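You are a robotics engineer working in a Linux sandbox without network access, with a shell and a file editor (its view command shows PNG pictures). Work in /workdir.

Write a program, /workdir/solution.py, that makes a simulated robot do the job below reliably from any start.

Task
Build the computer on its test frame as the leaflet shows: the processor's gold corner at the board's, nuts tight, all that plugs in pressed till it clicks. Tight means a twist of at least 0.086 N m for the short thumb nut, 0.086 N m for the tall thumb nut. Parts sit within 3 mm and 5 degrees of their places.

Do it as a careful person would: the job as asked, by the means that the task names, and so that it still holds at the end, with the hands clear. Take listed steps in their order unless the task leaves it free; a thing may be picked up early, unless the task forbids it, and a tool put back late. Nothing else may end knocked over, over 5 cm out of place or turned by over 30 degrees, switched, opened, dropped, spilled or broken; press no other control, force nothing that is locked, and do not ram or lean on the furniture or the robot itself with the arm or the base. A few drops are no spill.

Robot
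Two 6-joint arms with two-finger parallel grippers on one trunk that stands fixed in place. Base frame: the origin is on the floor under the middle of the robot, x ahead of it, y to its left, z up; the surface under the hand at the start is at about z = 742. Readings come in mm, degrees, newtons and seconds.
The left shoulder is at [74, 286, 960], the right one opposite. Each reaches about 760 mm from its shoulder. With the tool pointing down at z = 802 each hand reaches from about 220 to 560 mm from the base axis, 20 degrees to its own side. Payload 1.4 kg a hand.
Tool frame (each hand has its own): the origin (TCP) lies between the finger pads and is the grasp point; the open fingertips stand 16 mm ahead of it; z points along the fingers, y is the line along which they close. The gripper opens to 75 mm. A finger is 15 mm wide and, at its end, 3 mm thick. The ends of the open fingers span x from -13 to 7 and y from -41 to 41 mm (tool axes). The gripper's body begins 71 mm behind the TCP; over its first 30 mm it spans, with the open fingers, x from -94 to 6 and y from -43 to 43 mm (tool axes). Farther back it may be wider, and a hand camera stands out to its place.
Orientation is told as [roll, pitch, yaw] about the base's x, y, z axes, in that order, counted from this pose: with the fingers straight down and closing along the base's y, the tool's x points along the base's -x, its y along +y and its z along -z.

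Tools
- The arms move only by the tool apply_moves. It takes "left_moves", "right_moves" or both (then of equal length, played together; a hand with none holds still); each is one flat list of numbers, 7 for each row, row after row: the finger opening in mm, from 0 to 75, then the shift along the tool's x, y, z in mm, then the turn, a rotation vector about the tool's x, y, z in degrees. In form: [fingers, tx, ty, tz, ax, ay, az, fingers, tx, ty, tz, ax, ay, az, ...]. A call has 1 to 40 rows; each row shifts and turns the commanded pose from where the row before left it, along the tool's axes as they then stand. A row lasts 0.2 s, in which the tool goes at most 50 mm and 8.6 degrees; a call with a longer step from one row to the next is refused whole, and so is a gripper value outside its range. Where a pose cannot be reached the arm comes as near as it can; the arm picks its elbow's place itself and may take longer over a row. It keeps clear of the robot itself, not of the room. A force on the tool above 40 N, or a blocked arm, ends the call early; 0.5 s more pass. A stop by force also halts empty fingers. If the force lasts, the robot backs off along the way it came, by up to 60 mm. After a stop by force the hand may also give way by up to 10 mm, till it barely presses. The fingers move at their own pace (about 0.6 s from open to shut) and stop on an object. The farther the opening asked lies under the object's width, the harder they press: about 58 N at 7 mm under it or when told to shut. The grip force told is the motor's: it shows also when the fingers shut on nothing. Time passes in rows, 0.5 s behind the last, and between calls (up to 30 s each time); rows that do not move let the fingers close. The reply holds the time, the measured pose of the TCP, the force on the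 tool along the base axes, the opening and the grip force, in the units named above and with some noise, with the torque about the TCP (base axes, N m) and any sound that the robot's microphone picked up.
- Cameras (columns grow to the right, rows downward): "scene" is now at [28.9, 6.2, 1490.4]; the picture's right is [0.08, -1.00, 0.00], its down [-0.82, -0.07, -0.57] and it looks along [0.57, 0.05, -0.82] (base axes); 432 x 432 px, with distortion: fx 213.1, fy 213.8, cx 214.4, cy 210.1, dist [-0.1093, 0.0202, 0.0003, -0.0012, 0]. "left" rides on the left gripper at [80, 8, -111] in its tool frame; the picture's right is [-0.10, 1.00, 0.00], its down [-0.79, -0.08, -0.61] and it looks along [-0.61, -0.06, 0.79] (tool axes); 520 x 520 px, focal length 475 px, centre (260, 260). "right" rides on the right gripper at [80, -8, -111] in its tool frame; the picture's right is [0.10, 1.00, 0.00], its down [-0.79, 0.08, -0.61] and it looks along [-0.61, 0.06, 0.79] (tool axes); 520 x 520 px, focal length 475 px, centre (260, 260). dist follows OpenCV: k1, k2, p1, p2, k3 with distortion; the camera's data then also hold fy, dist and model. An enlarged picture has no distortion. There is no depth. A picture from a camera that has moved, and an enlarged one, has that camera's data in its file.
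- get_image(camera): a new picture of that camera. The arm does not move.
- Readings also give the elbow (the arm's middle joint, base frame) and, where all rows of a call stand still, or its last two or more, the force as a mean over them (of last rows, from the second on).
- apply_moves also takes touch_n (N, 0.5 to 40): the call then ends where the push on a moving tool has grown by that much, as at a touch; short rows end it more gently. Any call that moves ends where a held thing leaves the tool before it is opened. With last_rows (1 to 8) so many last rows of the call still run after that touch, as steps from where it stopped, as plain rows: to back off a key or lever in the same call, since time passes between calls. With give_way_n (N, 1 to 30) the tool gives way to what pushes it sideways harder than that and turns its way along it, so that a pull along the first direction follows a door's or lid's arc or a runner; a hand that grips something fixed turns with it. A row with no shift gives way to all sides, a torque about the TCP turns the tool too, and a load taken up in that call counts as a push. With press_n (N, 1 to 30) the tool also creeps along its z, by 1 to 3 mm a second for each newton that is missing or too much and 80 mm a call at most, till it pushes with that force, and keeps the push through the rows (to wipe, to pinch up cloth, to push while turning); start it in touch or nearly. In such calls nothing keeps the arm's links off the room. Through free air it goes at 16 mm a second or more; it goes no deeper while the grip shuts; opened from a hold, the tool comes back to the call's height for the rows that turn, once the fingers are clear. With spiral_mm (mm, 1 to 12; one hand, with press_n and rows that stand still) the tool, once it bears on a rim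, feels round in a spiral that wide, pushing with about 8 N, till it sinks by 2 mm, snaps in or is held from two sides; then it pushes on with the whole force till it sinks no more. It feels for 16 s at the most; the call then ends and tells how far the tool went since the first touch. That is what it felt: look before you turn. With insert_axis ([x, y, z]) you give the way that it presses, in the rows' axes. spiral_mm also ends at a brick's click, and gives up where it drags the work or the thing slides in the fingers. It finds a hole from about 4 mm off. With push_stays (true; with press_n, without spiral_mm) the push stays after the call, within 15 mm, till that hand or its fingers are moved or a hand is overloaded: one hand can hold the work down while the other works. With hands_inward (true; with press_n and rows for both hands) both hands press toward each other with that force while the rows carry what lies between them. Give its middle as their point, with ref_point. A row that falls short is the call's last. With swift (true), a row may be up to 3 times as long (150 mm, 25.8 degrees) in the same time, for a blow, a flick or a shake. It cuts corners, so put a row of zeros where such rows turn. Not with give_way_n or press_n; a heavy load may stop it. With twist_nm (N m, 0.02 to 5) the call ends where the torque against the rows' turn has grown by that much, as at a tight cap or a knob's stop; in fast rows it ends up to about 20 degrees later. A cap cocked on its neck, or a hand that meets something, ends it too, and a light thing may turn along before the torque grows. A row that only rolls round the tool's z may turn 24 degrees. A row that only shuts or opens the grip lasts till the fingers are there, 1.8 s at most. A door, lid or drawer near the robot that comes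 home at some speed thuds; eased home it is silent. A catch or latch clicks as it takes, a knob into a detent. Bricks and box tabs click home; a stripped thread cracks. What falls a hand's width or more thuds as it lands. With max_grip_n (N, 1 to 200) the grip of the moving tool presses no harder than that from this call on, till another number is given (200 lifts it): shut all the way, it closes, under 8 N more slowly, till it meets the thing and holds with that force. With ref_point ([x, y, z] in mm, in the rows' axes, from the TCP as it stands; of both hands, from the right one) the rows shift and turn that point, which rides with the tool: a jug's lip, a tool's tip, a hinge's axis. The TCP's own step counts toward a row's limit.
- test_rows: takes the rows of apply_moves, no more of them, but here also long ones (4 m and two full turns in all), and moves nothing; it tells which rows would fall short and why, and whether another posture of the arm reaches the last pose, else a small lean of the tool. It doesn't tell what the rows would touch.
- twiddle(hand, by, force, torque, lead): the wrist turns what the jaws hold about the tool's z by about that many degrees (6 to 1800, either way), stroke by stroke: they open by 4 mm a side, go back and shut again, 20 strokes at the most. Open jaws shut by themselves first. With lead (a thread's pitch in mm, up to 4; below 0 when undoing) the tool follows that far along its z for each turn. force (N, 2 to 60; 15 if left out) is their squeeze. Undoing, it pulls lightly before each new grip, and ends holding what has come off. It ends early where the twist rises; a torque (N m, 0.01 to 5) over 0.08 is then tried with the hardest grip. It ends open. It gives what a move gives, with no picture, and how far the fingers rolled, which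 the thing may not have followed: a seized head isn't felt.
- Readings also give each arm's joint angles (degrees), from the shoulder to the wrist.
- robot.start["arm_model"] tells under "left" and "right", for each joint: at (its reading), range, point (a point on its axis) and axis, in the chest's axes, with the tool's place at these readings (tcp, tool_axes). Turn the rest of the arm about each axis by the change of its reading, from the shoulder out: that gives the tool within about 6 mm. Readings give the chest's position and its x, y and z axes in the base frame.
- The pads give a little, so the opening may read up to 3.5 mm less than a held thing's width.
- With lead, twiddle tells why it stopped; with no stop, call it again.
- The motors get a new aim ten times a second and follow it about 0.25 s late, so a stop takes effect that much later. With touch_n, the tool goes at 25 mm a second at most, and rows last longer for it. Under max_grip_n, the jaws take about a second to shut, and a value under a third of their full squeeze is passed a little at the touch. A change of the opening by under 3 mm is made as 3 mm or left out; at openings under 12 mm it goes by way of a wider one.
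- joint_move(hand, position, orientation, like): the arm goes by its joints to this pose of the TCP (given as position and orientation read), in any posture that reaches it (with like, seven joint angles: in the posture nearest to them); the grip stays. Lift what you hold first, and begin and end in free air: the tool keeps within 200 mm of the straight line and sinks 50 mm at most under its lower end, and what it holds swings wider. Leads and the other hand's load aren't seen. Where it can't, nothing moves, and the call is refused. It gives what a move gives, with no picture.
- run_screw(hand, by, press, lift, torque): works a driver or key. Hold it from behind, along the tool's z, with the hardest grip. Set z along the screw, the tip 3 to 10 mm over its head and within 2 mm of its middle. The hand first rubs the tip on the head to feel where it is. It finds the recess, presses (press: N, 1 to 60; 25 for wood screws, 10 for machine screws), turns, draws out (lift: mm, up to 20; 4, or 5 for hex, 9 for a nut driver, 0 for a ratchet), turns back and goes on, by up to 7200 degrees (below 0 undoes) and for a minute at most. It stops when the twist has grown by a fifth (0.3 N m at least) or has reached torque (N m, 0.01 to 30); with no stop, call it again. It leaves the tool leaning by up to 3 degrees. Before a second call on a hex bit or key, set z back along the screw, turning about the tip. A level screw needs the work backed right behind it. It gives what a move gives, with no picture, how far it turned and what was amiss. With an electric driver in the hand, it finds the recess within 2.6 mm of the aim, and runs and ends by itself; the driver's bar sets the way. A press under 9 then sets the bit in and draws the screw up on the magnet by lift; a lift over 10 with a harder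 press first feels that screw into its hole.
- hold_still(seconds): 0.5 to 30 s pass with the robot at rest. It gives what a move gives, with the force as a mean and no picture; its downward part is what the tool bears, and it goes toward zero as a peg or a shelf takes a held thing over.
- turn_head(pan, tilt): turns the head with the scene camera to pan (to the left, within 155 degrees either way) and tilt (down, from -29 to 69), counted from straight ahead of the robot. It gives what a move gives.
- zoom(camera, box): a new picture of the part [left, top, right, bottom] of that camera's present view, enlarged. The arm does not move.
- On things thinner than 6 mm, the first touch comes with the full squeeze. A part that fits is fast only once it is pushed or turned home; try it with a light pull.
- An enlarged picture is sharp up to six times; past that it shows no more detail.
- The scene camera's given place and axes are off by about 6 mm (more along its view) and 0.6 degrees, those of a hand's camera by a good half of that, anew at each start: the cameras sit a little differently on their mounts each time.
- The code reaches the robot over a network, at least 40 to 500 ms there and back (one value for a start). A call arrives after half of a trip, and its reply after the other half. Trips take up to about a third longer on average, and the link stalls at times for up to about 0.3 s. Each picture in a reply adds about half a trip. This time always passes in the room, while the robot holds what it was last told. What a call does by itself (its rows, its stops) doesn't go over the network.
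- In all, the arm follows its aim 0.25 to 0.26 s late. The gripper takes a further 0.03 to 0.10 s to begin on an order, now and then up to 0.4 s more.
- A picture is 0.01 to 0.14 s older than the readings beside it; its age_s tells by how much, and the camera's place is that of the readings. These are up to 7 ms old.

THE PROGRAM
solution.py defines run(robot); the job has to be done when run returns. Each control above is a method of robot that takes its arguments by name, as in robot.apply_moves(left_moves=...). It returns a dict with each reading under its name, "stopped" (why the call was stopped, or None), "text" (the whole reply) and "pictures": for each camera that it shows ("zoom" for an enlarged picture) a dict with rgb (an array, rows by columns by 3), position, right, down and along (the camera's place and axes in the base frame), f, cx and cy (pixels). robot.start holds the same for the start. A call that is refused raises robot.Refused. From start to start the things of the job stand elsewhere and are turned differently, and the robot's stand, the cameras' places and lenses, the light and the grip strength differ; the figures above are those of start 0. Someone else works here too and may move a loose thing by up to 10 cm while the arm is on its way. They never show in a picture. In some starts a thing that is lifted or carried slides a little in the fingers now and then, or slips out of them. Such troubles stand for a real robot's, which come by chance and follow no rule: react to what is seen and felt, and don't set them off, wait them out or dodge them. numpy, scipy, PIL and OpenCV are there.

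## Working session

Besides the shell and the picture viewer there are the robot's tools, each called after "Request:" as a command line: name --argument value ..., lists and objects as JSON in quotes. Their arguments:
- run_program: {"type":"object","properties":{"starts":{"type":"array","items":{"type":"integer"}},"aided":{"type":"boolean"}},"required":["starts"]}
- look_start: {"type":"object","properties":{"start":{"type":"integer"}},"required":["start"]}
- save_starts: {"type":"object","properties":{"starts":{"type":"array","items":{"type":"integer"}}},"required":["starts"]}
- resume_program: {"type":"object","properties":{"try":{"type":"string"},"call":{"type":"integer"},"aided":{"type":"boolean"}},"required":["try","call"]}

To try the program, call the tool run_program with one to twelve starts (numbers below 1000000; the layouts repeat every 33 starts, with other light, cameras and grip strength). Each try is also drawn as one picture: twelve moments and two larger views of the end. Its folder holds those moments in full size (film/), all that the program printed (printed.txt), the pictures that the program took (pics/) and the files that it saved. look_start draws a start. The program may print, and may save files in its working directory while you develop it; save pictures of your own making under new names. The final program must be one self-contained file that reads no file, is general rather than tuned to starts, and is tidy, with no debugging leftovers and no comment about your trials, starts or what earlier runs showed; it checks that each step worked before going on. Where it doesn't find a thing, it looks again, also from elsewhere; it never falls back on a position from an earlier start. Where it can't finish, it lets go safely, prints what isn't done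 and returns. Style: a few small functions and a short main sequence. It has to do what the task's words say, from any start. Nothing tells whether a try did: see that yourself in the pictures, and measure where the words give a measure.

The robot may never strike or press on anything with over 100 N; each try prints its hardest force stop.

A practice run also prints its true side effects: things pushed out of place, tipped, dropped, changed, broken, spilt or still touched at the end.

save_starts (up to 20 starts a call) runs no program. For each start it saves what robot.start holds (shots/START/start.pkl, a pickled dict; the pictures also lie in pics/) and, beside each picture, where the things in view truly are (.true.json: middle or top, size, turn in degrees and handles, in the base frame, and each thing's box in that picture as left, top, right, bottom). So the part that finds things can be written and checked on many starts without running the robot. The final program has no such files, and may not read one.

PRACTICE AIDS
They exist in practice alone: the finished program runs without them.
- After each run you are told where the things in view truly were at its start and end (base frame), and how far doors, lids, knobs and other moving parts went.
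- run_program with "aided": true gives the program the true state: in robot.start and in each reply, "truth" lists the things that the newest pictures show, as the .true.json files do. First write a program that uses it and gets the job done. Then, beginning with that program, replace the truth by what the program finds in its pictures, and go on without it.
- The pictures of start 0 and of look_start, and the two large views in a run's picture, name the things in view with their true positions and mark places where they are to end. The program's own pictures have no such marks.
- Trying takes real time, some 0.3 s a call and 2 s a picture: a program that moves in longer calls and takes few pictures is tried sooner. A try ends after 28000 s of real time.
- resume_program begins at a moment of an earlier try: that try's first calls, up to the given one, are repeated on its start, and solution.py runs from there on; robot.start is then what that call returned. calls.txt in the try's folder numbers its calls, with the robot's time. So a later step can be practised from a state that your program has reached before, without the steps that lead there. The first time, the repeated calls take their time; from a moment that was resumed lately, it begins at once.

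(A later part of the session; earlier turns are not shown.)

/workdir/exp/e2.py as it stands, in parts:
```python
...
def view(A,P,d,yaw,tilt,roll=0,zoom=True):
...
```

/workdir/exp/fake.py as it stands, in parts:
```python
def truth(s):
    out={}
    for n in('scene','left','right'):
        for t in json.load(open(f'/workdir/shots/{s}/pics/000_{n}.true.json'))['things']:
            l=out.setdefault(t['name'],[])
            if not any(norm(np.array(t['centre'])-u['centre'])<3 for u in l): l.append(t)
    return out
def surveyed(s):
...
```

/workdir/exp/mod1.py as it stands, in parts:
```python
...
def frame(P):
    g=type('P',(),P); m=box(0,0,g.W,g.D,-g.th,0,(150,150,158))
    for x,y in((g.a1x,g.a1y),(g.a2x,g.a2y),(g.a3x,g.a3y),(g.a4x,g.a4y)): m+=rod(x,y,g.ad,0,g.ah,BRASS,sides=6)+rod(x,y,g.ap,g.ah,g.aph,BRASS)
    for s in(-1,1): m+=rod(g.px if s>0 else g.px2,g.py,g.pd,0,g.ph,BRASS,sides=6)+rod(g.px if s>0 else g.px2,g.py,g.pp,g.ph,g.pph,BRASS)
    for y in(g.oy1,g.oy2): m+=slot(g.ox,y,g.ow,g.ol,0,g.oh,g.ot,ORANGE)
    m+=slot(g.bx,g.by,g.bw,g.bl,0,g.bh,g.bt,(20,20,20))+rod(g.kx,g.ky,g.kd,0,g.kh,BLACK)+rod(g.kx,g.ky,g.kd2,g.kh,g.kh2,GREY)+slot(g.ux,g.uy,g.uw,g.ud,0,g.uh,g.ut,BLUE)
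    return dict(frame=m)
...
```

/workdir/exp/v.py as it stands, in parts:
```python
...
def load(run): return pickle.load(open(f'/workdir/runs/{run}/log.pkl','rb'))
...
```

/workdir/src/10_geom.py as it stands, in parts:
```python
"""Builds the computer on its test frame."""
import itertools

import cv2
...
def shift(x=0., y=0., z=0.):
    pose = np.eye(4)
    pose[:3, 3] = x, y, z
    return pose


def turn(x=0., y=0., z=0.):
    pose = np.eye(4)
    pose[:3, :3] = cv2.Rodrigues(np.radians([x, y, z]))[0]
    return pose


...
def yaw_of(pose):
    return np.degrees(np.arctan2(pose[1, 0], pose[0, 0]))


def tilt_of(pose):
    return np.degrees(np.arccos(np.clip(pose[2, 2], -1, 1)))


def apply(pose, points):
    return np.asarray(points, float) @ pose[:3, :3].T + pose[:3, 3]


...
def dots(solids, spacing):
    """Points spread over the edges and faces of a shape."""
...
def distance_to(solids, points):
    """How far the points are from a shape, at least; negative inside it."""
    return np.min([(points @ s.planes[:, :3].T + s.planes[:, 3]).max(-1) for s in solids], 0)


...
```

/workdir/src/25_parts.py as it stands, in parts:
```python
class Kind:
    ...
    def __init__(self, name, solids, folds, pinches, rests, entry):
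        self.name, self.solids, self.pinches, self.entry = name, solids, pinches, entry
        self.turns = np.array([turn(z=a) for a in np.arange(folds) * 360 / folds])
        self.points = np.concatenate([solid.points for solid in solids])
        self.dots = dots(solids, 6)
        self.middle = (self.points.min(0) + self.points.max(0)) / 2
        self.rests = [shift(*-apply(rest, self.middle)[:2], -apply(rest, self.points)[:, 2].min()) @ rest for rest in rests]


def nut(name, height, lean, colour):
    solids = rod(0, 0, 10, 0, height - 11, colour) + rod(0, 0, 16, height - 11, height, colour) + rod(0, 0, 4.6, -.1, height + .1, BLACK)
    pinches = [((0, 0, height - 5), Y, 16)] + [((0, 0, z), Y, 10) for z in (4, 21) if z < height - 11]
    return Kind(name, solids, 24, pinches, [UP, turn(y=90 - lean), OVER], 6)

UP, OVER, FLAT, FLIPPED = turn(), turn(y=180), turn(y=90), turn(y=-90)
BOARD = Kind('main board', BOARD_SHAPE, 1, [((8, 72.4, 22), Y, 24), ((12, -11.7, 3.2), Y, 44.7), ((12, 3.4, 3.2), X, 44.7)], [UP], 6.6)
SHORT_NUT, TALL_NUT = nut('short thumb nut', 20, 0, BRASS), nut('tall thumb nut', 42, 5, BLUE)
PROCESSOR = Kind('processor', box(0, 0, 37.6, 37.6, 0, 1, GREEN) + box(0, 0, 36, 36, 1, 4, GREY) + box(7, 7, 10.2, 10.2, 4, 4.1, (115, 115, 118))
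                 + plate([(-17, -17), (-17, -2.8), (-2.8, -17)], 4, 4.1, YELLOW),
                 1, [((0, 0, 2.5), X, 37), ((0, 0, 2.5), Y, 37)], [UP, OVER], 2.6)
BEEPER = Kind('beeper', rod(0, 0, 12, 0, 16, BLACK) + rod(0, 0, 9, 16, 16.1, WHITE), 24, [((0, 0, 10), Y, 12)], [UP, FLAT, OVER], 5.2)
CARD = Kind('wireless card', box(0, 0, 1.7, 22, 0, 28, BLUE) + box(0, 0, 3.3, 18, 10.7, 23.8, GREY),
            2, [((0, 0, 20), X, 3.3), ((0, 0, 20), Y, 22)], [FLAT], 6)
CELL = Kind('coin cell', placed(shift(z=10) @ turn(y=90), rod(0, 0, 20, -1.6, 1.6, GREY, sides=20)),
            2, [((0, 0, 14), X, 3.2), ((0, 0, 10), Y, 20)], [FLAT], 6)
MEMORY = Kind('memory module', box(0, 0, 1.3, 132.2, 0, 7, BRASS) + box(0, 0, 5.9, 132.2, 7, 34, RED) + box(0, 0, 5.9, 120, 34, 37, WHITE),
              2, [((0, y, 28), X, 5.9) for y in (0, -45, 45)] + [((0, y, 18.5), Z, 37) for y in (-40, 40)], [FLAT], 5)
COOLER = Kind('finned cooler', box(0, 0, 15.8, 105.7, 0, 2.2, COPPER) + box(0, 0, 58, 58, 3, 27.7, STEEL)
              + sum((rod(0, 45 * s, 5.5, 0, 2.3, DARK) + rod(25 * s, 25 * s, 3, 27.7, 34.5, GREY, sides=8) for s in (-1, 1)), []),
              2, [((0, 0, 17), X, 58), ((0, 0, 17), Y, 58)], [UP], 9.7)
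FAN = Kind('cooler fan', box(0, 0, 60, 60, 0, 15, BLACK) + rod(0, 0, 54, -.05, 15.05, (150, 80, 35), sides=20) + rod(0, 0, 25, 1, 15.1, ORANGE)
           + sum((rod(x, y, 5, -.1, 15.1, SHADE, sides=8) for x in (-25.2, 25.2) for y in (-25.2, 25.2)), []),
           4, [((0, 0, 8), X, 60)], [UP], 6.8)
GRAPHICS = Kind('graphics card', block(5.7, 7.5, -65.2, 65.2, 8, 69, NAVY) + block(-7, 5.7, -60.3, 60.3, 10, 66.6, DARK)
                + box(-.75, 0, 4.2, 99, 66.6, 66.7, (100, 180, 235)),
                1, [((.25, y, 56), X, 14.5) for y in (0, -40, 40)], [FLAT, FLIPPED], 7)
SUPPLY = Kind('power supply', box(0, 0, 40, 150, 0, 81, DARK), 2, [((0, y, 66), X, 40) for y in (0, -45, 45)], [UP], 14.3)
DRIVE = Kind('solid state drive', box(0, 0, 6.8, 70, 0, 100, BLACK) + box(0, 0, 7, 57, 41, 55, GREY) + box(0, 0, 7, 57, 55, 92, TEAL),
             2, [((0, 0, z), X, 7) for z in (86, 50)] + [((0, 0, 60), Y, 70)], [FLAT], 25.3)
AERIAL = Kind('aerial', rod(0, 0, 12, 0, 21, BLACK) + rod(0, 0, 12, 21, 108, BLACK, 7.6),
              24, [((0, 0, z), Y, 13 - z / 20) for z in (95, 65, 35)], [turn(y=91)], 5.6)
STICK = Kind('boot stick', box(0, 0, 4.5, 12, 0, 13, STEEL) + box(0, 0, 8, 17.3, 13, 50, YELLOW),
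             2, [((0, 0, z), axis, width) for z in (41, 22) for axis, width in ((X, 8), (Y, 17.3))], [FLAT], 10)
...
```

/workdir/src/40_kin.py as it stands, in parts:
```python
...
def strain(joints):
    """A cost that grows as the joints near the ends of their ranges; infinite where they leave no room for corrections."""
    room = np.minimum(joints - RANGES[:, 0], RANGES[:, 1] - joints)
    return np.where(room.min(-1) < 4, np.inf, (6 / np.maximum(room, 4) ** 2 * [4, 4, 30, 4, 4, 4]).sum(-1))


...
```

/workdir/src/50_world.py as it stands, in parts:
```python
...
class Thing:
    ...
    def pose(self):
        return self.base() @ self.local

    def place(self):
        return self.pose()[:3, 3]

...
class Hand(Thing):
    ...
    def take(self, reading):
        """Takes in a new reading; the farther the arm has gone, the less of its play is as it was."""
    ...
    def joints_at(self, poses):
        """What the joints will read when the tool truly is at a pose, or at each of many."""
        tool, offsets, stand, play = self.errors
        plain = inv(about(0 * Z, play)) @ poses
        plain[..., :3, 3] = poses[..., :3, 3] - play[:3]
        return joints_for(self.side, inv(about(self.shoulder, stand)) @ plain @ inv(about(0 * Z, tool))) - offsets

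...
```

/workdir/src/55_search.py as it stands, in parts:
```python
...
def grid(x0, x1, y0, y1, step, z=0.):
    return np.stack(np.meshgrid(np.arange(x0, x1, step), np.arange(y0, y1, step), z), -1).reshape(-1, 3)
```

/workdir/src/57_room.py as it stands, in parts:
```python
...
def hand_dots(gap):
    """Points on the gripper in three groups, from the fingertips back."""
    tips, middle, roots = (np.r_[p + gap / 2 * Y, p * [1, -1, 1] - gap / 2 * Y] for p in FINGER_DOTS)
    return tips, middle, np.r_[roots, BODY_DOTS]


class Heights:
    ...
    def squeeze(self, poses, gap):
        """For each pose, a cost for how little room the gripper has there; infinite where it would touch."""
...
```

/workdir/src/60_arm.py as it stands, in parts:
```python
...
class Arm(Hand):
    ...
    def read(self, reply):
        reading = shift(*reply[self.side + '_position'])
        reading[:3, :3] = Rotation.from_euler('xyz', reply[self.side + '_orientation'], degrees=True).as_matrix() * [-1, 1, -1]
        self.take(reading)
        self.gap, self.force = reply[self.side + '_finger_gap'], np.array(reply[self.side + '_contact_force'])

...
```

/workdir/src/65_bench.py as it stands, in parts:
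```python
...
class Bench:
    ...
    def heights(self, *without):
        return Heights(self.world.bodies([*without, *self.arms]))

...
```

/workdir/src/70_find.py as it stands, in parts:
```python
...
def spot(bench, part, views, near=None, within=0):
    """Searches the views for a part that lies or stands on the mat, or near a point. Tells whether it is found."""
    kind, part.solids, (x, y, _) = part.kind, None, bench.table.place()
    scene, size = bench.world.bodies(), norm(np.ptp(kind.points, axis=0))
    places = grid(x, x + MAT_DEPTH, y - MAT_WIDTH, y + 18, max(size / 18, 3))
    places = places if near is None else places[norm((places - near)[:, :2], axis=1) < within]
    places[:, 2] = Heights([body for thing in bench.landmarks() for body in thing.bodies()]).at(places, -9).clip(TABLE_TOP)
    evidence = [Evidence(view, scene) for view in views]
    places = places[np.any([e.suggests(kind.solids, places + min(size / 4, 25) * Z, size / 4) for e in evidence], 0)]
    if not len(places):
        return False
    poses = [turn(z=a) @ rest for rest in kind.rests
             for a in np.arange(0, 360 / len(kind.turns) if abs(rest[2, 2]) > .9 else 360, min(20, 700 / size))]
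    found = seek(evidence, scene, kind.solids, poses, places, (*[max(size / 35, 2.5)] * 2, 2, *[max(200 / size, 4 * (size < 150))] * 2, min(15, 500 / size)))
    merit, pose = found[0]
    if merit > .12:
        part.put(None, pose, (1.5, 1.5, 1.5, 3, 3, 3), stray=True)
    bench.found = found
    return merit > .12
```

```bash
cd /workdir && cat exp/v.py exp/fake.py exp/t_survey.py exp/t_survey.sh exp/base.py exp/e6.py
```

```text
# offline helpers on top of the src files
import sys,pickle,glob,time,json,os
sys.path.insert(0,'/workdir/exp')
for _f in sorted(glob.glob('/workdir/src/[1-8]*.py')): exec(compile(open(_f).read(),_f,'exec'))
np.set_printoptions(precision=2,suppress=True,linewidth=200)
def load(run): return pickle.load(open(f'/workdir/runs/{run}/log.pkl','rb'))
def start(s): return pickle.load(open(f'/workdir/shots/{s}/start.pkl','rb'))
def pose_rpy(p,o):
    M=shift(*p); M[:3,:3]=Rotation.from_euler('xyz',o,degrees=True).as_matrix()@np.diag([-1.,1,-1]); return M
def logviews(run):
    out=[]
    for i,e in enumerate(load(run)):
        if e['name'] in('get_image','zoom') and e['args']['camera']!='scene':
            v=View(list(e['r']['pictures'].values())[0]); v.side=e['args']['camera']; s=e['state']; v.raw=list(e['r']['pictures'].values())[0]['rgb']
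            v.gap=s[v.side+'_finger_gap']; v.q=np.array(s[v.side+'_joint angles'])[[0,1,3,4,5,6]]; v.i=i; v.zoomed=e['name']=='zoom'; v.run=run
            v.key=(run,out[-1].key[1] if v.zoomed else i); out.append(v)
    return out
def synth(v,scene,step=1):
    u=np.stack(np.meshgrid(np.arange(0,v.size[0],step),np.arange(0,v.size[1],step)),-1).astype(float)
    return cast(v,scene,u.reshape(-1,2))[2].reshape(u.shape[0],-1,3).clip(0,255).astype(np.uint8)
def draw(v,bodies,others=(),k=2,flip=True,crop=None,gamma=.75,spacing=4,size=None):
    im=getattr(v,'raw',v.rgb); im=(255*(np.float32(im)/255)**gamma).astype(np.uint8)[...,::-1]
    p=v.project(outline(v,bodies,others,spacing)[0])[0] if bodies else np.zeros((0,2))
    x0,y0,w=0,0,int(v.size[0])
    if crop is not None:
        c,w=crop; x0,y0=[int(np.clip(a-w/2,0,n-w)) for a,n in zip(c,v.size)]
    if size: k=size/w
    im=np.ascontiguousarray(im[y0:y0+w,x0:x0+w]); im=cv2.resize(im,(int(round(im.shape[1]*k)),int(round(im.shape[0]*k))),interpolation=cv2.INTER_CUBIC)
    for q in (p-[x0,y0]+.5)*k-.5: cv2.circle(im,tuple(int(a*16) for a in q),12,(255,0,255),-1,cv2.LINE_AA,4)
    return np.ascontiguousarray(im[::-1,::-1]) if flip else im
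def sheet(ims,cols,path='/tmp/m.png'):
    ims=list(ims)
    while len(ims)%cols: ims.append(ims[0]*0)
    cv2.imwrite(path,np.vstack([np.hstack(ims[i:i+cols]) for i in range(0,len(ims),cols)]))
class Light:
    def __init__(s,points,colour): s.points=np.array(points,float); s.colour=colour
    def moved(s,pose): return Light(apply(pose,s.points),s.colour)
def light(build,*a):
    global Solid
    keep,Solid=Solid,Light
    try: return build(*a)
    finally: Solid=keep
def adjust(build,P,sig,views,bodies_of,group_of,group_pose,group_sig,reaches=(6,4,3,3),others_of=lambda v:[],spacing=5):
    """build(P)->dict name->solids; bodies_of(v)->[(name,pose)] in the group frame; v.pose = group_pose[g] @ v.base"""
    names=[k for k in P if sig(k)>0]; P0=dict(P); P=dict(P); G=sorted(set(map(group_of,views))); n=len(names); tot={g:np.zeros(6) for g in G}
    for reach in reaches:
        M=build(P); pts={k:np.concatenate([s.points for s in m]) for k,m in M.items()}
        D={k:np.zeros(p.shape+(n,)) for k,p in pts.items()}; E={}
        for j,nm in enumerate(names):
            for k,m in light(build,{**P,nm:P[nm]+.01}).items(): D[k][...,j]=(np.concatenate([s.points for s in m])-pts[k])/.01
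        for k,m in M.items(): E[k]=np.concatenate([s.edges+o for s,o in zip(m,np.cumsum([0]+[len(s.points) for s in m]))])
        data=[]
        for v in views:
            g=group_of(v); v.pose=group_pose[g]@v.base; bl=bodies_of(v)
            for bi,(k,pose) in enumerate(bl):
                p,nr,col,kn=outline(v,[(M[k],pose)],[(M[a],b) for j,(a,b) in enumerate(bl) if j!=bi]+others_of(v),spacing)
                if len(p)<3: continue
                l=apply(inv(pose),p); A,B=pts[k][E[k][:,0]],pts[k][E[k][:,1]]; d=B-A
                t=(((l[:,None]-A)*d).sum(2)/(d*d).sum(1)).clip(0,1); e=norm(A+t[...,None]*d-l[:,None],axis=2).argmin(1); t=t[np.arange(len(e)),e][:,None,None]
                dp=(1-t)*D[k][E[k][e,0]]+t*D[k][E[k][e,1]]
                s=slopes(v,p,nr,v.pose[:3,3]); off,q=edge_evidence(v,v.project(p)[0],nr,col,kn,reach)
                data.append((G.index(g),np.c_[np.einsum('ni,nij->nj',s[:,:3]@pose[:3,:3],dp),-s],off,q))
        x=np.zeros(n+6*len(G)); pr=np.r_[[1/sig(k)**2 for k in names],np.tile(1/np.square(group_sig),len(G))]; x0=np.r_[[P[k]-P0[k] for k in names],np.concatenate([tot[g] for g in G])]
        for width in np.geomspace(reach*.6,1,5):
            H=np.diag(pr); b=-pr*x0; sup=[]
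            for gi,J,off,q in data:
                ix=np.r_[:n,n+6*gi:n+6*gi+6]; w=q/(1+((off-(J@x[ix])[:,None])/width)**2)**2; be=w.argmax(1); r=np.arange(len(be)); w=w[r,be]
                W=J.T*w/(width**2*max(2,len(w)/80)); H[np.ix_(ix,ix)]+=W@J; b[ix]+=W@off[r,be]; sup.append(w)
            x=np.linalg.solve(H,b)
        for j,k in enumerate(names): P[k]+=x[j]
        done=set()
        for v in views:
            g=group_of(v)
            if g in done: continue
            done.add(g); i=G.index(g); s=x[n+6*i:n+6*i+6]; group_pose[g]=about(v.pose[:3,3],s)@group_pose[g]; tot[g]+=s
        print('support %.3f'%np.concatenate(sup).mean(),end=' ')
    for v in views: v.pose=group_pose[group_of(v)]@v.base
    sd=np.sqrt(np.diag(inv(H))[:n]); print('\n'+' '.join('%s=%.2f(%.2f)'%(k,P[k],s) for k,s in zip(names,sd)))
    return P,tot
def rectify(views,M,xr,yr,s,grid=20,z=0):
    Xg,Yg=np.meshgrid(np.arange(xr[0],xr[1],1/s),np.arange(yr[1],yr[0],-1/s)); P=apply(M,np.stack([Xg,Yg,Xg*0+z],-1)); st=[]
    for v in views:
        u,d=v.project(P); m=v.shows(u)&(d>30)&(d<450)
        if hasattr(v,'hand'):
            k=cv2.dilate((synth(v,v.hand,4)[...,0]>0).astype(np.uint8),np.ones((7,7))); m&=read_at(k,u/4)==0
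        im=read_at(v.rgb,u); im[~m]=np.nan; st.append(im)
    import warnings; warnings.simplefilter('ignore'); can=np.nan_to_num(np.nanmedian(st,0)).astype(np.uint8)[...,::-1].copy()
    for x in np.arange(np.ceil(xr[0]/grid)*grid,xr[1],grid):
        cv2.putText(can,'%d'%x,(int((x-xr[0])*s)-10,12),0,.4,(0,0,255),1)
        for y in np.arange(np.ceil(yr[0]/grid)*grid,yr[1],grid): cv2.circle(can,(int(round((x-xr[0])*s)),int(round((yr[1]-y)*s))),1,(255,0,255),-1)
    for y in np.arange(np.ceil(yr[0]/grid)*grid,yr[1],grid): cv2.putText(can,'%d'%y,(0,int((yr[1]-y)*s)+4),0,.4,(0,0,255),1)
    return can
def plot(series,w=900,h=170,title=''):
    im=np.full((h,w,3),255,np.uint8); series=[np.asarray(s,float) for s in series]; lo,hi=min(s.min() for s in series),max(s.max() for s in series); n=max(map(len,series))
    for s,c in zip(series,[(200,0,0),(0,0,220),(0,150,0),(0,0,0),(200,0,200),(0,160,200)]):
        p=np.c_[40+np.arange(len(s))*(w-45)/max(n-1,1),h-8-(s-lo)/(hi-lo+1e-9)*(h-16)]; cv2.polylines(im,[np.int32(p*16)],False,c,1,cv2.LINE_AA,4)
    cv2.putText(im,'%.1f %s'%(hi,title),(0,14),0,.45,(0,0,0),1); cv2.putText(im,'%.1f'%lo,(0,h-4),0,.45,(0,0,0),1); im[-1]=150; return im
def truth(s):
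    out={}
    for n in('scene','left','right'):
        for t in json.load(open(f'/workdir/shots/{s}/pics/000_{n}.true.json'))['things']:
            l=out.setdefault(t['name'],[])
            if not any(norm(np.array(t['centre'])-u['centre'])<3 for u in l): l.append(t)
    return out
def surveyed(s):
    R=pickle.load(open(f'/workdir/runs/006_start{s}/survey.pkl','rb')); pics=[r['pictures']['zoom'] for r in R[1:]]
    class Fake:
        start=globals()['start'](s)
        def turn_head(self,**k): return {}
        def get_image(self,camera): return R[0]
    b=Bench(Fake())
    for a in b.arms:
        a.take(shift(150,520*SIDE[a.side],1000)@turn(z=40*SIDE[a.side])@OVER); a.aim=a.joints
    def ov(): b.view=mosaic(pics,b.head.pose()); return b.view
    b.overview=ov; survey(b); return b
exec(open('exp/v.py').read()); exec(open('exp/fake.py').read())
_spot=spot
def spot(b,p,*a):
    t=time.time(); b.found=[(0,np.eye(4))]; r=_spot(b,p,*a); m,P=b.found[0]
    rival=max([f for f,Q in b.found if norm(apply(Q,p.kind.middle)-apply(P,p.kind.middle))>15]+[0]); alt=max([f for f,Q in b.found if norm(apply(Q,p.kind.middle)-apply(P,p.kind.middle))<=15 and Q[:3,2]@P[:3,2]<.7]+[0])
    b.note=getattr(b,'note','')+'%s %.2f/%.2f/%.2f t%.0f %.0fs| '%(p.name[:5],m,alt,rival,tilt_of(P),time.time()-t)
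    b.ims=getattr(b,'ims',[])+[draw(b.view,[(p.kind.solids,P)],flip=False,crop=(b.view.project(apply(P,p.kind.middle))[0],int(norm(np.ptp(p.kind.points,axis=0))*1.3+35)),size=150,spacing=5)]
    return r
for s in map(int,sys.argv[1:]):
    b=surveyed(s); print(s,b.note,flush=True); cv2.imwrite('/tmp/s%d.png'%s,np.hstack(b.ims))
cd /workdir; export OMP_NUM_THREADS=1 OPENBLAS_NUM_THREADS=1
python exp/t_survey.py 0 1 2 3 4 5 > /tmp/o1 & python exp/t_survey.py 6 7 8 9 10 11 > /tmp/o2; wait; cat /tmp/o1 /tmp/o2; rm -f /tmp/m.png; python -c "
import cv2,numpy as np
I=[cv2.resize(cv2.imread('/tmp/s%d.png'%s),None,fx=.8,fy=.8,interpolation=cv2.INTER_AREA) for s in range(12)]; cv2.imwrite('/tmp/m.png',np.hstack([np.vstack(I[:6]),np.vstack(I[6:])]))"
import numpy as np, cv2, json, pickle, time
from scipy.spatial.transform import Rotation as Rot
np.set_printoptions(precision=2,suppress=True,linewidth=200)
R0=np.diag([-1.,1,-1])
def rot(rpy): return Rot.from_euler('xyz',rpy,degrees=True).as_matrix()@R0
def rpy(R): return Rot.from_matrix(R@R0).as_euler('xyz',degrees=True)
def rv(v): return Rot.from_rotvec(v,degrees=True).as_matrix()
def lg(R): return Rot.from_matrix(R).as_rotvec(degrees=True)
def T(p=(0,0,0),R=np.eye(3)):
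    M=np.eye(4); M[:3,:3]=R; M[:3,3]=p; return M
inv=np.linalg.inv
def ik(side,M):
    s=1 if side=='left' else -1
    x,z=M[:3,0],M[:3,2]
    W=M[:3,3]-166.4*z-44*x-[60,300*s,960]
    az=np.arctan2(W[1],W[0]); e=np.array([np.cos(az),np.sin(az),0]); n=np.array([-e[1],e[0],0])
    pitch=np.arctan2(z@e,z[2])%(2*np.pi); side_=np.arcsin(z@n)
    d=np.array([np.sin(pitch),np.cos(pitch)])
    r,h=np.array([W@e-20,W[2]])-73.8*d
    c=(r*r+h*h-264**2-252.2**2)/(2*264*252.2)
    if abs(c)>1: return None
    el=np.arccos(c); q2=np.arctan2(r,h)-np.arctan2(252.2*np.sin(el),264+252.2*c)
    q4=el+np.radians(13.76); q5=pitch-q2-q4
    k=np.cos(pitch)*e-np.sin(pitch)*np.array([0,0,1.])
    roll=np.arctan2(np.cross(k,x)@z,k@x)
    return np.degrees([-s*az,q2,q4,q5,np.pi/2+s*side_,-s*roll])
class Arm:
    def __init__(s,robot,side,log):
        s.robot,s.side,s.log=robot,side,log; s.r=robot.start; s.cmd=s.read(); s.g=75
    def read(s): return T(s.r[s.side+'_position'],rot(s.r[s.side+'_orientation']))
    def rows(s,M,step=40,turn=8):
        A=s.cmd; d=M[:3,3]-A[:3,3]; w=lg(A[:3,:3].T@M[:3,:3])
        n=int(max(1,np.ceil(np.linalg.norm(d)/step),np.ceil(np.linalg.norm(w)/turn)))
        R=A[:3,:3]; out=[]
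        for i in range(n):
            out+=[s.g,*(R.T@d/n),*(w/n)]; R=R@rv(w/n)
        s.cmd=M.copy(); return [float(x) for x in out]
    def call(s,name,**k):
        r=getattr(s.robot,name)(**k)
        if 'left_position' in r: s.r=r
        s.log.append(dict(name=name,args=k,side=s.side,cmd=s.cmd.copy(),r=r,state=s.r)); return r
    def go(s,M,step=40,turn=8,wait=0,**k):
        return s.call('apply_moves',**{s.side+'_moves':s.rows(M,step,turn)+[s.g,0,0,0,0,0,0]*wait},**k)
    def by(s,d,**k): return s.go(T(d)@s.cmd,**k)
    def grip(s,g,**k):
        s.g=g; return s.go(s.cmd,**k)
    def pic(s): return s.call('get_image',camera=s.side)
    def zoom(s,box): return s.call('zoom',camera=s.side,box=[float(b) for b in box])
    def show(s,tag=''):
        M=s.read(); r=s.r
        print(tag,'t',r['time_s'],'p',M[:3,3],'err',M[:3,3]-s.cmd[:3,3],lg(M[:3,:3]@s.cmd[:3,:3].T),'F',r[s.side+'_contact_force'],'g',r[s.side+'_finger_gap'],r[s.side+'_grip_force'],r['stopped'] or '')
def run(robot):
    log=[]; L,R=Arm(robot,'left',log),Arm(robot,'right',log)
    try: main(robot,L,R)
    finally: pickle.dump(log,open('log.pkl','wb'))
KP=np.array([80,80,80,10,10,10.])
def fk(side,q):
    s=1 if side=='left' else -1
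    M=T([60,300*s,960]); ax=[]
    for a,off,ang in (([0,0,-s],[0,0,0],q[0]),([0,1,0],[20,0,0],q[1]),([0,1,0],[0,0,264],q[2]),([0,1,0],[-60,0,245],q[3]),([-s,0,0],[0,0,73.8],q[4]-90),([0,0,-s],[0,0,0],q[5])):
        M=M@T(off); a=np.array(a,float); ax.append((M[:3,3].copy(),M[:3,:3]@a)); M=M@T(R=rv(a*ang))
    M=M@T([44,0,166.4])
    J=np.array([np.r_[np.cross(a,M[:3,3]-p)/1000,a] for p,a in ax]).T
    return M,J
def loaded(side,M,F,tau=(0,0,0)):
    q=ik(side,M); J=fk(side,q)[1]
    return fk(side,q+np.degrees(J.T@np.r_[F,tau]/KP))[0]
def main(robot,L,R):
    rng=np.random.default_rng(1)
    def both(ML,MR,n=None,**k):
        a,b=L.rows(ML),R.rows(MR)
        while len(a)<len(b): a+=[L.g,0,0,0,0,0,0]
        while len(b)<len(a): b+=[R.g,0,0,0,0,0,0]
        r=L.call('apply_moves',left_moves=a,right_moves=b,**k); R.r=r; L.log[-1]['cmds']=dict(left=L.cmd.copy(),right=R.cmd.copy()); return r
    P={'left':T([380,180,900],rot([0,0,-20])),'right':T([470,-200,900],rot([0,-10,70]))}
    both(P['left'],P['right'])
    q={k:ik(k,P[k]) for k in P}; q0={k:v.copy() for k,v in q.items()}
    for i in range(150):
        if i%5==0: d={k:rng.choice([-1,1],6)*rng.choice([0,.1,.2,.4],6) for k in q}; d={k:np.where(abs(q[k]-q0[k])>2,-np.sign(q[k]-q0[k])*abs(d[k]),d[k]) for k in q}
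        for k in q: q[k]=q[k]+d[k]*(i%25<22)
        both(fk('left',q['left'])[0],fk('right',q['right'])[0])
    for rep in range(3):
        both(T([0,0,20])@P['left'],T([0,0,20])@P['right'])
        for i in range(10): both(T([0,0,-2*(rep+1)])@L.cmd,T([0,0,-2*(rep+1)])@R.cmd)
    L.call('turn_head',pan=0,tilt=58)
    for tilt,yaw in((45,-90),(45,0),(80,0)):
        RL=rv([-tilt,0,0])@rot([0,0,yaw]); RR=rv([tilt,0,0])@rot([0,0,-yaw])
        c=np.array([400,0,930.])
        both(T(c-70*RL[:,2],RL),T(c-70*RR[:,2],RR)); L.g=R.g=16
        for d in(40,30,24,20,16,12,8):
            r=both(T(c-d*RL[:,2],RL),T(c-d*RR[:,2],RR))
            print(tilt,yaw,d,L.read()[:3,3]-L.cmd[:3,3],R.read()[:3,3]-R.cmd[:3,3],r['stopped'],[l for l in r['text'].split('\n') if not l.startswith(('time_s','left_','right_','chest','head'))])
            if 'reach' in r['text'] or r['stopped']: L.cmd=L.read(); R.cmd=R.read(); break
        L.call('zoom',camera='scene',box=[155,170,275,290])
        both(T(c-70*RL[:,2],RL),T(c-70*RR[:,2],RR))
```

View /workdir/start0/pics/000_scene.png

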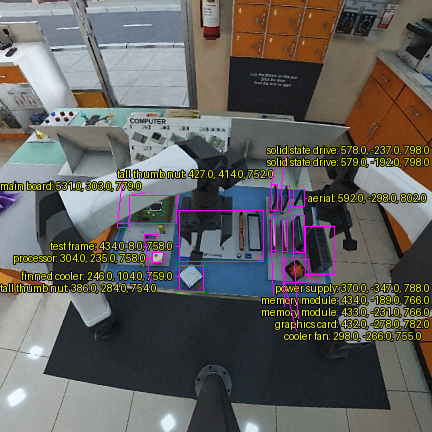

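```bash
cd /workdir && ls runs runs/009_start2 runs/013_start0 | head -70; export OMP_NUM_THREADS=1; cat > /tmp/a.py <<'E'
exec(open('exp/v.py').read()); exec(open('exp/fake.py').read())
for s in (0,):
    t=time.time(); b=surveyed(s); print(time.time()-t)
    im=np.uint8(b.view.rgb)[...,::-1]; print(im.shape); cv2.imwrite('/tmp/m.png',im)
    for p in b.parts: print(p.name, p.pose()[:3,3], tilt_of(p.pose()).round(), yaw_of(p.pose()).round())
    print(b.frame.pose())
    print({k:[(t['centre'],t['size'],t['yaw']) for t in v] for k,v in truth(s).items()})
E
rm -f /tmp/m.png; python /tmp/a.py
```

```text
runs:
002_start1
003_start0
004_start0
005_start0
006_start0
006_start1
006_start10
006_start11
006_start2
006_start3
006_start4
006_start5
006_start6
006_start7
006_start8
006_start9
007_start0
008_start0
009_start2
010_start4
011_start4
012_start0
012_start4
013_start0

runs/009_start2:
calls.txt
film
film.png
log.pkl
pics
printed.txt
solution.py

runs/013_start0:
calls.txt
film
film.png
log.pkl
pics
printed.txt
solution.py
36.37547039985657
(852, 1559, 3)
main board [534.29 304.91 763.84] 0.0 -87.0
processor [307.34 237.31 756.09] 0.0 3.0
boot stick [415.18 243.18 748.1 ] 0.0 3.0
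wireless card [355.73 305.04 748.1 ] 0.0 3.0
coin cell [352.47 364.95 748.1 ] 0.0 3.0
memory module [ 435.88 -188.13  747.99] 0.0 -91.0
memory module [ 434.84 -230.12  748.  ] 0.0 -91.0
graphics card [ 433.65 -278.11  748.  ] 0.0 -91.0
solid state drive [ 580.83 -191.72  747.99] 0.0 -91.0
solid state drive [ 579.72 -236.71  748.  ] 0.0 -91.0
aerial [ 593.23 -297.06  748.  ] 0.0 -91.0
aerial [ 591.87 -352.04  748.01] 0.0 -91.0
power supply [ 371.35 -346.07  747.14] 0.0 91.0
cooler fan [ 299.22 -264.62  747.23] 1.0 37.0
finned cooler [248.08 105.67 743.92] 1.0 137.0
tall thumb nut [389.7  265.59 753.5 ] 86.0 97.0
tall thumb nut [437.36 397.99 744.98] 84.0 101.0
short thumb nut [271.55 280.67 750.05] 89.0 61.0
short thumb nut [277.48 404.71 762.37] 179.0 -180.0
beeper [615.91 119.16 757.16] 176.0 -179.0
[[  0.03   1.     0.   436.55]
 [ -1.     0.03   0.    11.54]
 [  0.    -0.     1.   748.89]
 [  0.     0.     0.     1.  ]]
{'test frame': [([434.0, 8.0, 758.0], [310.0, 220.0, 33.0], -88.0)], 'main board': [([531.0, 303.0, 779.0], [170.0, 170.0, 35.0], -87.0)], 'processor': [([304.0, 235.0, 758.0], [38.0, 38.0, 4.0], 3.0)], 'finned cooler': [([246.0, 104.0, 759.0], [58.0, 106.0, 35.0], -43.0)], 'power supply': [([370.0, -347.0, 788.0], [40.0, 150.0, 81.0], -89.0)], 'tall thumb nut': [([427.0, 414.0, 752.0], [16.0, 16.0, 42.0], 89.0), ([386.0, 284.0, 754.0], [16.0, 16.0, 42.0], -167.0)], 'memory module': [([434.0, -189.0, 766.0], [6.0, 133.0, 37.0], -91.0), ([433.0, -231.0, 766.0], [6.0, 133.0, 37.0], -91.0)], 'solid state drive': [([579.0, -192.0, 798.0], [7.0, 70.0, 100.0], -91.0), ([578.0, -237.0, 798.0], [7.0, 70.0, 100.0], -91.0)], 'aerial': [([592.0, -298.0, 802.0], [12.0, 12.0, 108.0], -91.0), ([591.0, -353.0, 802.0], [12.0, 12.0, 108.0], -91.0)], 'graphics card': [([432.0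, -278.0, 782.0], [15.0, 130.0, 69.0], -91.0)], 'cooler fan': [([298.0, -266.0, 755.0], [60.0, 60.0, 15.0], -143.0)], 'beeper': [([614.0, 121.0, 748.0], [12.0, 12.0, 16.0], -38.0)]}
```

View /tmp/m.png

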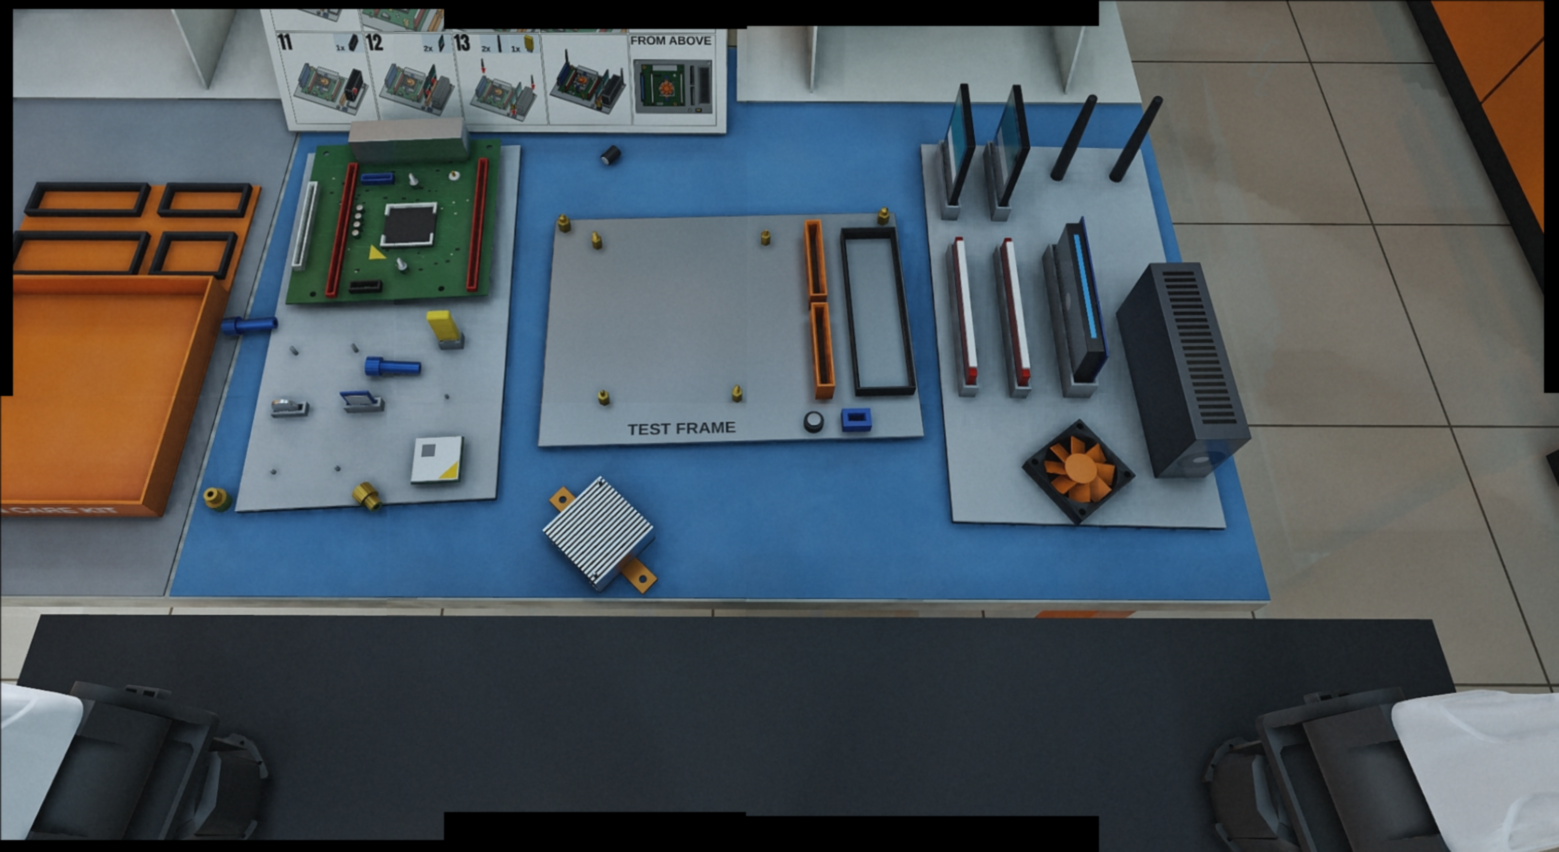

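```bash
cd /workdir && ls runs/012_start0/pics | head -8; head -c 900 runs/012_start0/calls.txt; df -h . | tail -1; python - <<'E'
import re
s=open('src/70_find.py').read()
s=s.replace("    if merit > .12:\n","    if merit > .08:\n").replace("    bench.found = found\n    return merit > .12","    return merit > .08")
open('src/70_find.py','w').write(s)
s=open('src/10_geom.py').read()
s=s.replace("import itertools\n","import functools\nimport itertools\n")
open('src/10_geom.py','w').write(s)
E
cat > /tmp/a.py <<'E'
exec(open('exp/v.py').read()); exec(open('exp/fake.py').read())
for s in map(int,sys.argv[1:]):
    b=surveyed(s)
    pickle.dump(dict(table=b.table.pose(),frame=b.frame.pose(),trays=[t.pose() for t in b.trays],parts=[(p.pose() if p.solids else None) for p in b.parts]),open(f'exp/lay{s}.pkl','wb'))
E
export OMP_NUM_THREADS=1 OPENBLAS_NUM_THREADS=1; (python /tmp/a.py 0 1 2 3 4 5 & python /tmp/a.py 6 7 8 9 10 11; wait) 2>&1 | tail
```

```text
000_left.json
000_left.png
000_right.json
000_right.png
000_scene.json
000_scene.png
005_zoom.json
005_zoom.png
1 3.3 s apply_moves
2 5.5 s apply_moves
3 6.7 s turn_head
4 6.8 s zoom
5 6.9 s zoom
6 7.0 s zoom
7 7.2 s zoom
8 7.4 s zoom
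9 7.5 s zoom
10 7.7 s zoom
11 7.8 s zoom
12 12.3 s apply_moves
13 12.4 s get_image
14 12.6 s zoom
15 14.6 s apply_moves
16 14.7 s get_image
17 14.9 s zoom
18 16.7 s apply_moves
19 16.9 s get_image
20 17.1 s zoom
21 18.9 s apply_moves
22 19.0 s get_image
23 19.2 s zoom
24 21.3 s apply_moves
25 21.4 s get_image
26 21.5 s zoom
27 23.2 s apply_moves
28 28.0 s apply_moves
29 28.1 s get_image
30 28.3 s zoom
31 30.2 s apply_moves
32 30.3 s get_image
33 30.5 s zoom
34 32.5 s apply_moves
35 32.6 s get_image
36 32.8 s zoom
37 34.9 s apply_moves
38 35.0 s get_image
39 35.2 s zoom
40 40.4 s apply_moves
41 40.5 s get_image
42 40.7 s zoom
43 42.8 s apply_moves
44 42.9 s get_image
45 43.0 s zoom
46 44.9 s apply_moves
47 45.0 s get_image
48 45.2 s zoom
49 47.0 s apply_moves
50 47.1 /dev/vda        252G  2.3G   79G   3% /
```

```bash
cd /workdir && cat > src/75_plan.py <<'E'


# ---------------------------------------------------------------- choosing how to hold a part

PAD = grid(-4.5, 5, -9, TIP - 1, 1.5)[:, [0, 2, 1]]


def opening_for(width):
    return float(np.clip(width + 11, 15, 75))


@functools.cache
def holds(kind):
    """The ways to hold a kind of part: the tool's poses in the part's axes, the widths there and how poor each hold is."""
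    found = []
    for point, axis, width in kind.pinches:
        fingers = np.concatenate(hand_dots(width + 1.5)[:2] + (dots(PALM, 12),))
        for angle, way, bite in itertools.product(range(0, 360, 5), (1, -1), (0, 2, 4, 7, 11)):
            along = apply(turn(*axis * angle), np.roll(axis, 1))
            if max((rest @ kind.turns)[:, 2, :3].dot(-along).max() for rest in [UP, *kind.rests]) < .4:
                continue
            pose = shift(*(point - (TIP - bite) * along))
            pose[:3, :3] = np.c_[np.cross(way * axis, along), way * axis, along]
            touch = apply(pose, PAD)[np.all([kind.within(apply(pose, PAD + s * (width / 2 - .8) * Y)) for s in (1, -1)], 0)]
            if len(touch) > 3 and not kind.within(apply(pose, fingers)).any():
                found.append((pose, width, 12 / len(touch) + bite / 40 + norm((touch.mean(0) - kind.middle)[:2]) / 40))
    return tuple(map(np.array, zip(*found)))


def options(arm, kind, pose, heights):
    """For each hold, the cost of having the part in this pose with it, and the tool's pose for that."""
    tools, widths, _ = holds(kind)
    poses = pose @ kind.turns[:, None] @ tools
    down, cost = -poses[..., 2, 2], np.full(poses.shape[:2], np.inf)
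    level = (down > .4) & (abs(poses[..., 2, 1]) < .13)
    cost[level] = 2 * (1 - down[level]) + np.maximum(*(strain(arm.joints_at(shift(z=z) @ poses[level])) for z in (0, 50)))
    for width in np.unique(widths):
        for gap in (opening_for(width), width):
            chosen = (cost < 5) & (widths == width)
            cost[chosen] += heights.squeeze(poses[chosen], gap) / 2
    cost[cost >= 5] = np.inf
    return cost.min(0), poses[cost.argmin(0), np.arange(len(tools))]
E
python - <<'E'
s=open('src/25_parts.py').read()
s=s.replace("""        self.rests = [shift(*-apply(rest, self.middle)[:2], -apply(rest, self.points)[:, 2].min()) @ rest for rest in rests]
""","""        self.rests = [shift(*-apply(rest, self.middle)[:2], -apply(rest, self.points)[:, 2].min()) @ rest for rest in rests]

    def within(self, points):
        low, high = points.min(0), points.max(0)
        near = [solid for solid in self.solids if (solid.box[0] < high).all() and (solid.box[-1] > low).all()]
        return distance_to(near or self.solids[:1], points) < 0
""")
s+='''
# The leaflet's steps: each part, whether it goes on the board or on the frame, and its seat there.
STEPS = [(BOARD, False, BOARD_SEAT), (SHORT_NUT, True, shift(*HOLES[0])), (SHORT_NUT, True, shift(*HOLES[3])),
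         (PROCESSOR, True, SOCKET @ shift(z=2.7)), (BEEPER, True, shift(46.1, 42.3, 1.8)),
         (CARD, True, shift(-22, 40.3, 1) @ turn(z=90)), (CELL, True, shift(-18, -73.9, 1) @ turn(z=90)),
         (MEMORY, True, shift(-46.1, -11.8, 1)), (MEMORY, True, shift(72.2, -11.8, 1)), (COOLER, True, SOCKET @ shift(z=6.8)),
         (TALL_NUT, True, SOCKET @ shift(0, 45, 9)), (TALL_NUT, True, SOCKET @ shift(0, -45, 9)),
         (FAN, True, SOCKET @ shift(z=34.5)), (GRAPHICS, True, shift(-78.2, -7.8, 1)), (SUPPLY, False, shift(128.1, 5.1)),
         (DRIVE, False, shift(78.1, 47.1)), (DRIVE, False, shift(78.1, -37.1)), (STICK, False, shift(102.1, -97.3, 2) @ turn(z=90)),
         (AERIAL, False, shift(-144, 100.1, 12.4)), (AERIAL, False, shift(144, 100.1, 12.4))]
'''
open('src/25_parts.py','w').write(s)
E
cat >> exp/fake.py <<'E'
def laid(s):
    L=pickle.load(open(f'/workdir/exp/lay{s}.pkl','rb'))
    class Fake: start=globals()['start'](s)
    b=Bench(Fake())
    for a in b.arms:
        a.take(shift(150,520*SIDE[a.side],1000)@turn(z=40*SIDE[a.side])@OVER); a.aim=a.joints
    for t,sol,P in zip((b.table,b.frame,*b.trays),(TABLE,FRAME,LEFT_TRAY,RIGHT_TRAY),(L['table'],L['frame'],*L['trays'])): t.solids=sol; t.local=P
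    for i,(p,P) in enumerate(zip(b.parts,L['parts'])):
        if P is not None: p.put(None,P,(1,)*6,stray=i>=12)
    return b
E
cat > /tmp/a.py <<'E'
exec(open('exp/v.py').read()); exec(open('exp/fake.py').read())
for k in dict.fromkeys(k for k,_,_ in STEPS):
    t=time.time(); T,W,C=holds(k); print(k.name,len(T),np.unique(W,return_counts=True),'%.2f %.2f'%(C.min(),np.median(C)),'%.1fs'%(time.time()-t))
for s in range(12):
    b=laid(s); print(s,'mat',b.table.place()[:2].round(),'frame',b.frame.place()[:2].round(),round(yaw_of(b.frame.pose())),[(t.place()[:2].round(),round(yaw_of(t.pose()))) for t in b.trays])
E
python /tmp/a.py
```

```text
main board 328 (array([24. , 44.7]), array([244,  84])) 0.78 2.09 1.3s
short thumb nut 802 (array([10, 16]), array([ 82, 720])) 0.50 0.65 0.6s
processor 1052 (array([37]), array([1052])) 0.59 0.79 0.5s
beeper 720 (array([12]), array([720])) 0.46 0.62 0.3s
wireless card 840 (array([ 3.3, 22. ]), array([270, 570])) 0.34 1.37 0.3s
coin cell 836 (array([ 3.2, 20. ]), array([270, 566])) 0.39 1.30 0.3s
memory module 1698 (array([ 5.9, 37. ]), array([808, 890])) 0.29 2.22 0.8s
finned cooler 540 (array([58]), array([540])) 0.26 0.35 0.2s
tall thumb nut 1658 (array([10, 16]), array([938, 720])) 0.25 0.67 0.9s
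cooler fan 270 (array([60]), array([270])) 0.34 0.39 0.2s
graphics card 767 (array([14.5]), array([767])) 0.26 1.23 0.4s
power supply 746 (array([40]), array([746])) 0.19 1.30 0.3s
solid state drive 1170 (array([ 7, 70]), array([540, 630])) 0.11 0.40 0.5s
boot stick 1800 (array([ 8. , 17.3]), array([ 540, 1260])) 0.11 0.43 0.6s
aerial 1890 (array([ 8.25,  9.75, 11.25]), array([630, 630, 630])) 0.27 0.62 0.6s
0 mat [206. 427.] frame [437.  12.] -88 [(array([534., 305.]), -87), (array([ 436., -188.]), -91)]
1 mat [208. 375.] frame [462.  -2.] 3 [(array([514., 252.]), -90), (array([ 436., -195.]), -82)]
2 mat [186. 429.] frame [424.  23.] 84 [(array([421., 319.]), -91), (array([ 371., -187.]), -90)]
3 mat [254. 315.] frame [ 552. -101.] -86 [(array([575., 196.]), -96), (array([ 476., -301.]), -91)]
4 mat [304. 423.] frame [584.   9.] -86 [(array([639., 287.]), -91), (array([ 546., -193.]), -90)]
5 mat [250. 327.] frame [545. -76.] -91 [(array([568., 197.]), -91), (array([ 487., -273.]), -89)]
6 mat [208. 337.] frame [ 466. -129.] -1 [(array([520., 213.]), -88), (array([ 429., -282.]), -90)]
7 mat [264. 431.] frame [563.  10.] -90 [(array([587., 284.]), -91), (array([ 482., -188.]), -91)]
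8 mat [248. 369.] frame [443. -27.] -6 [(array([571., 262.]), -88), (array([ 490., -232.]), -92)]
9 mat [288. 417.] frame [499.  -2.] -91 [(array([602., 289.]), -91), (array([ 512., -199.]), -90)]
10 mat [302. 569.] frame [557. 149.] -88 [(array([617., 428.]), -90), (array([522., -47.]), -90)]
11 mat [304. 375.] frame [558. -46.] -92 [(array([619., 273.]), -88), (array([ 523., -245.]), -90)]
```

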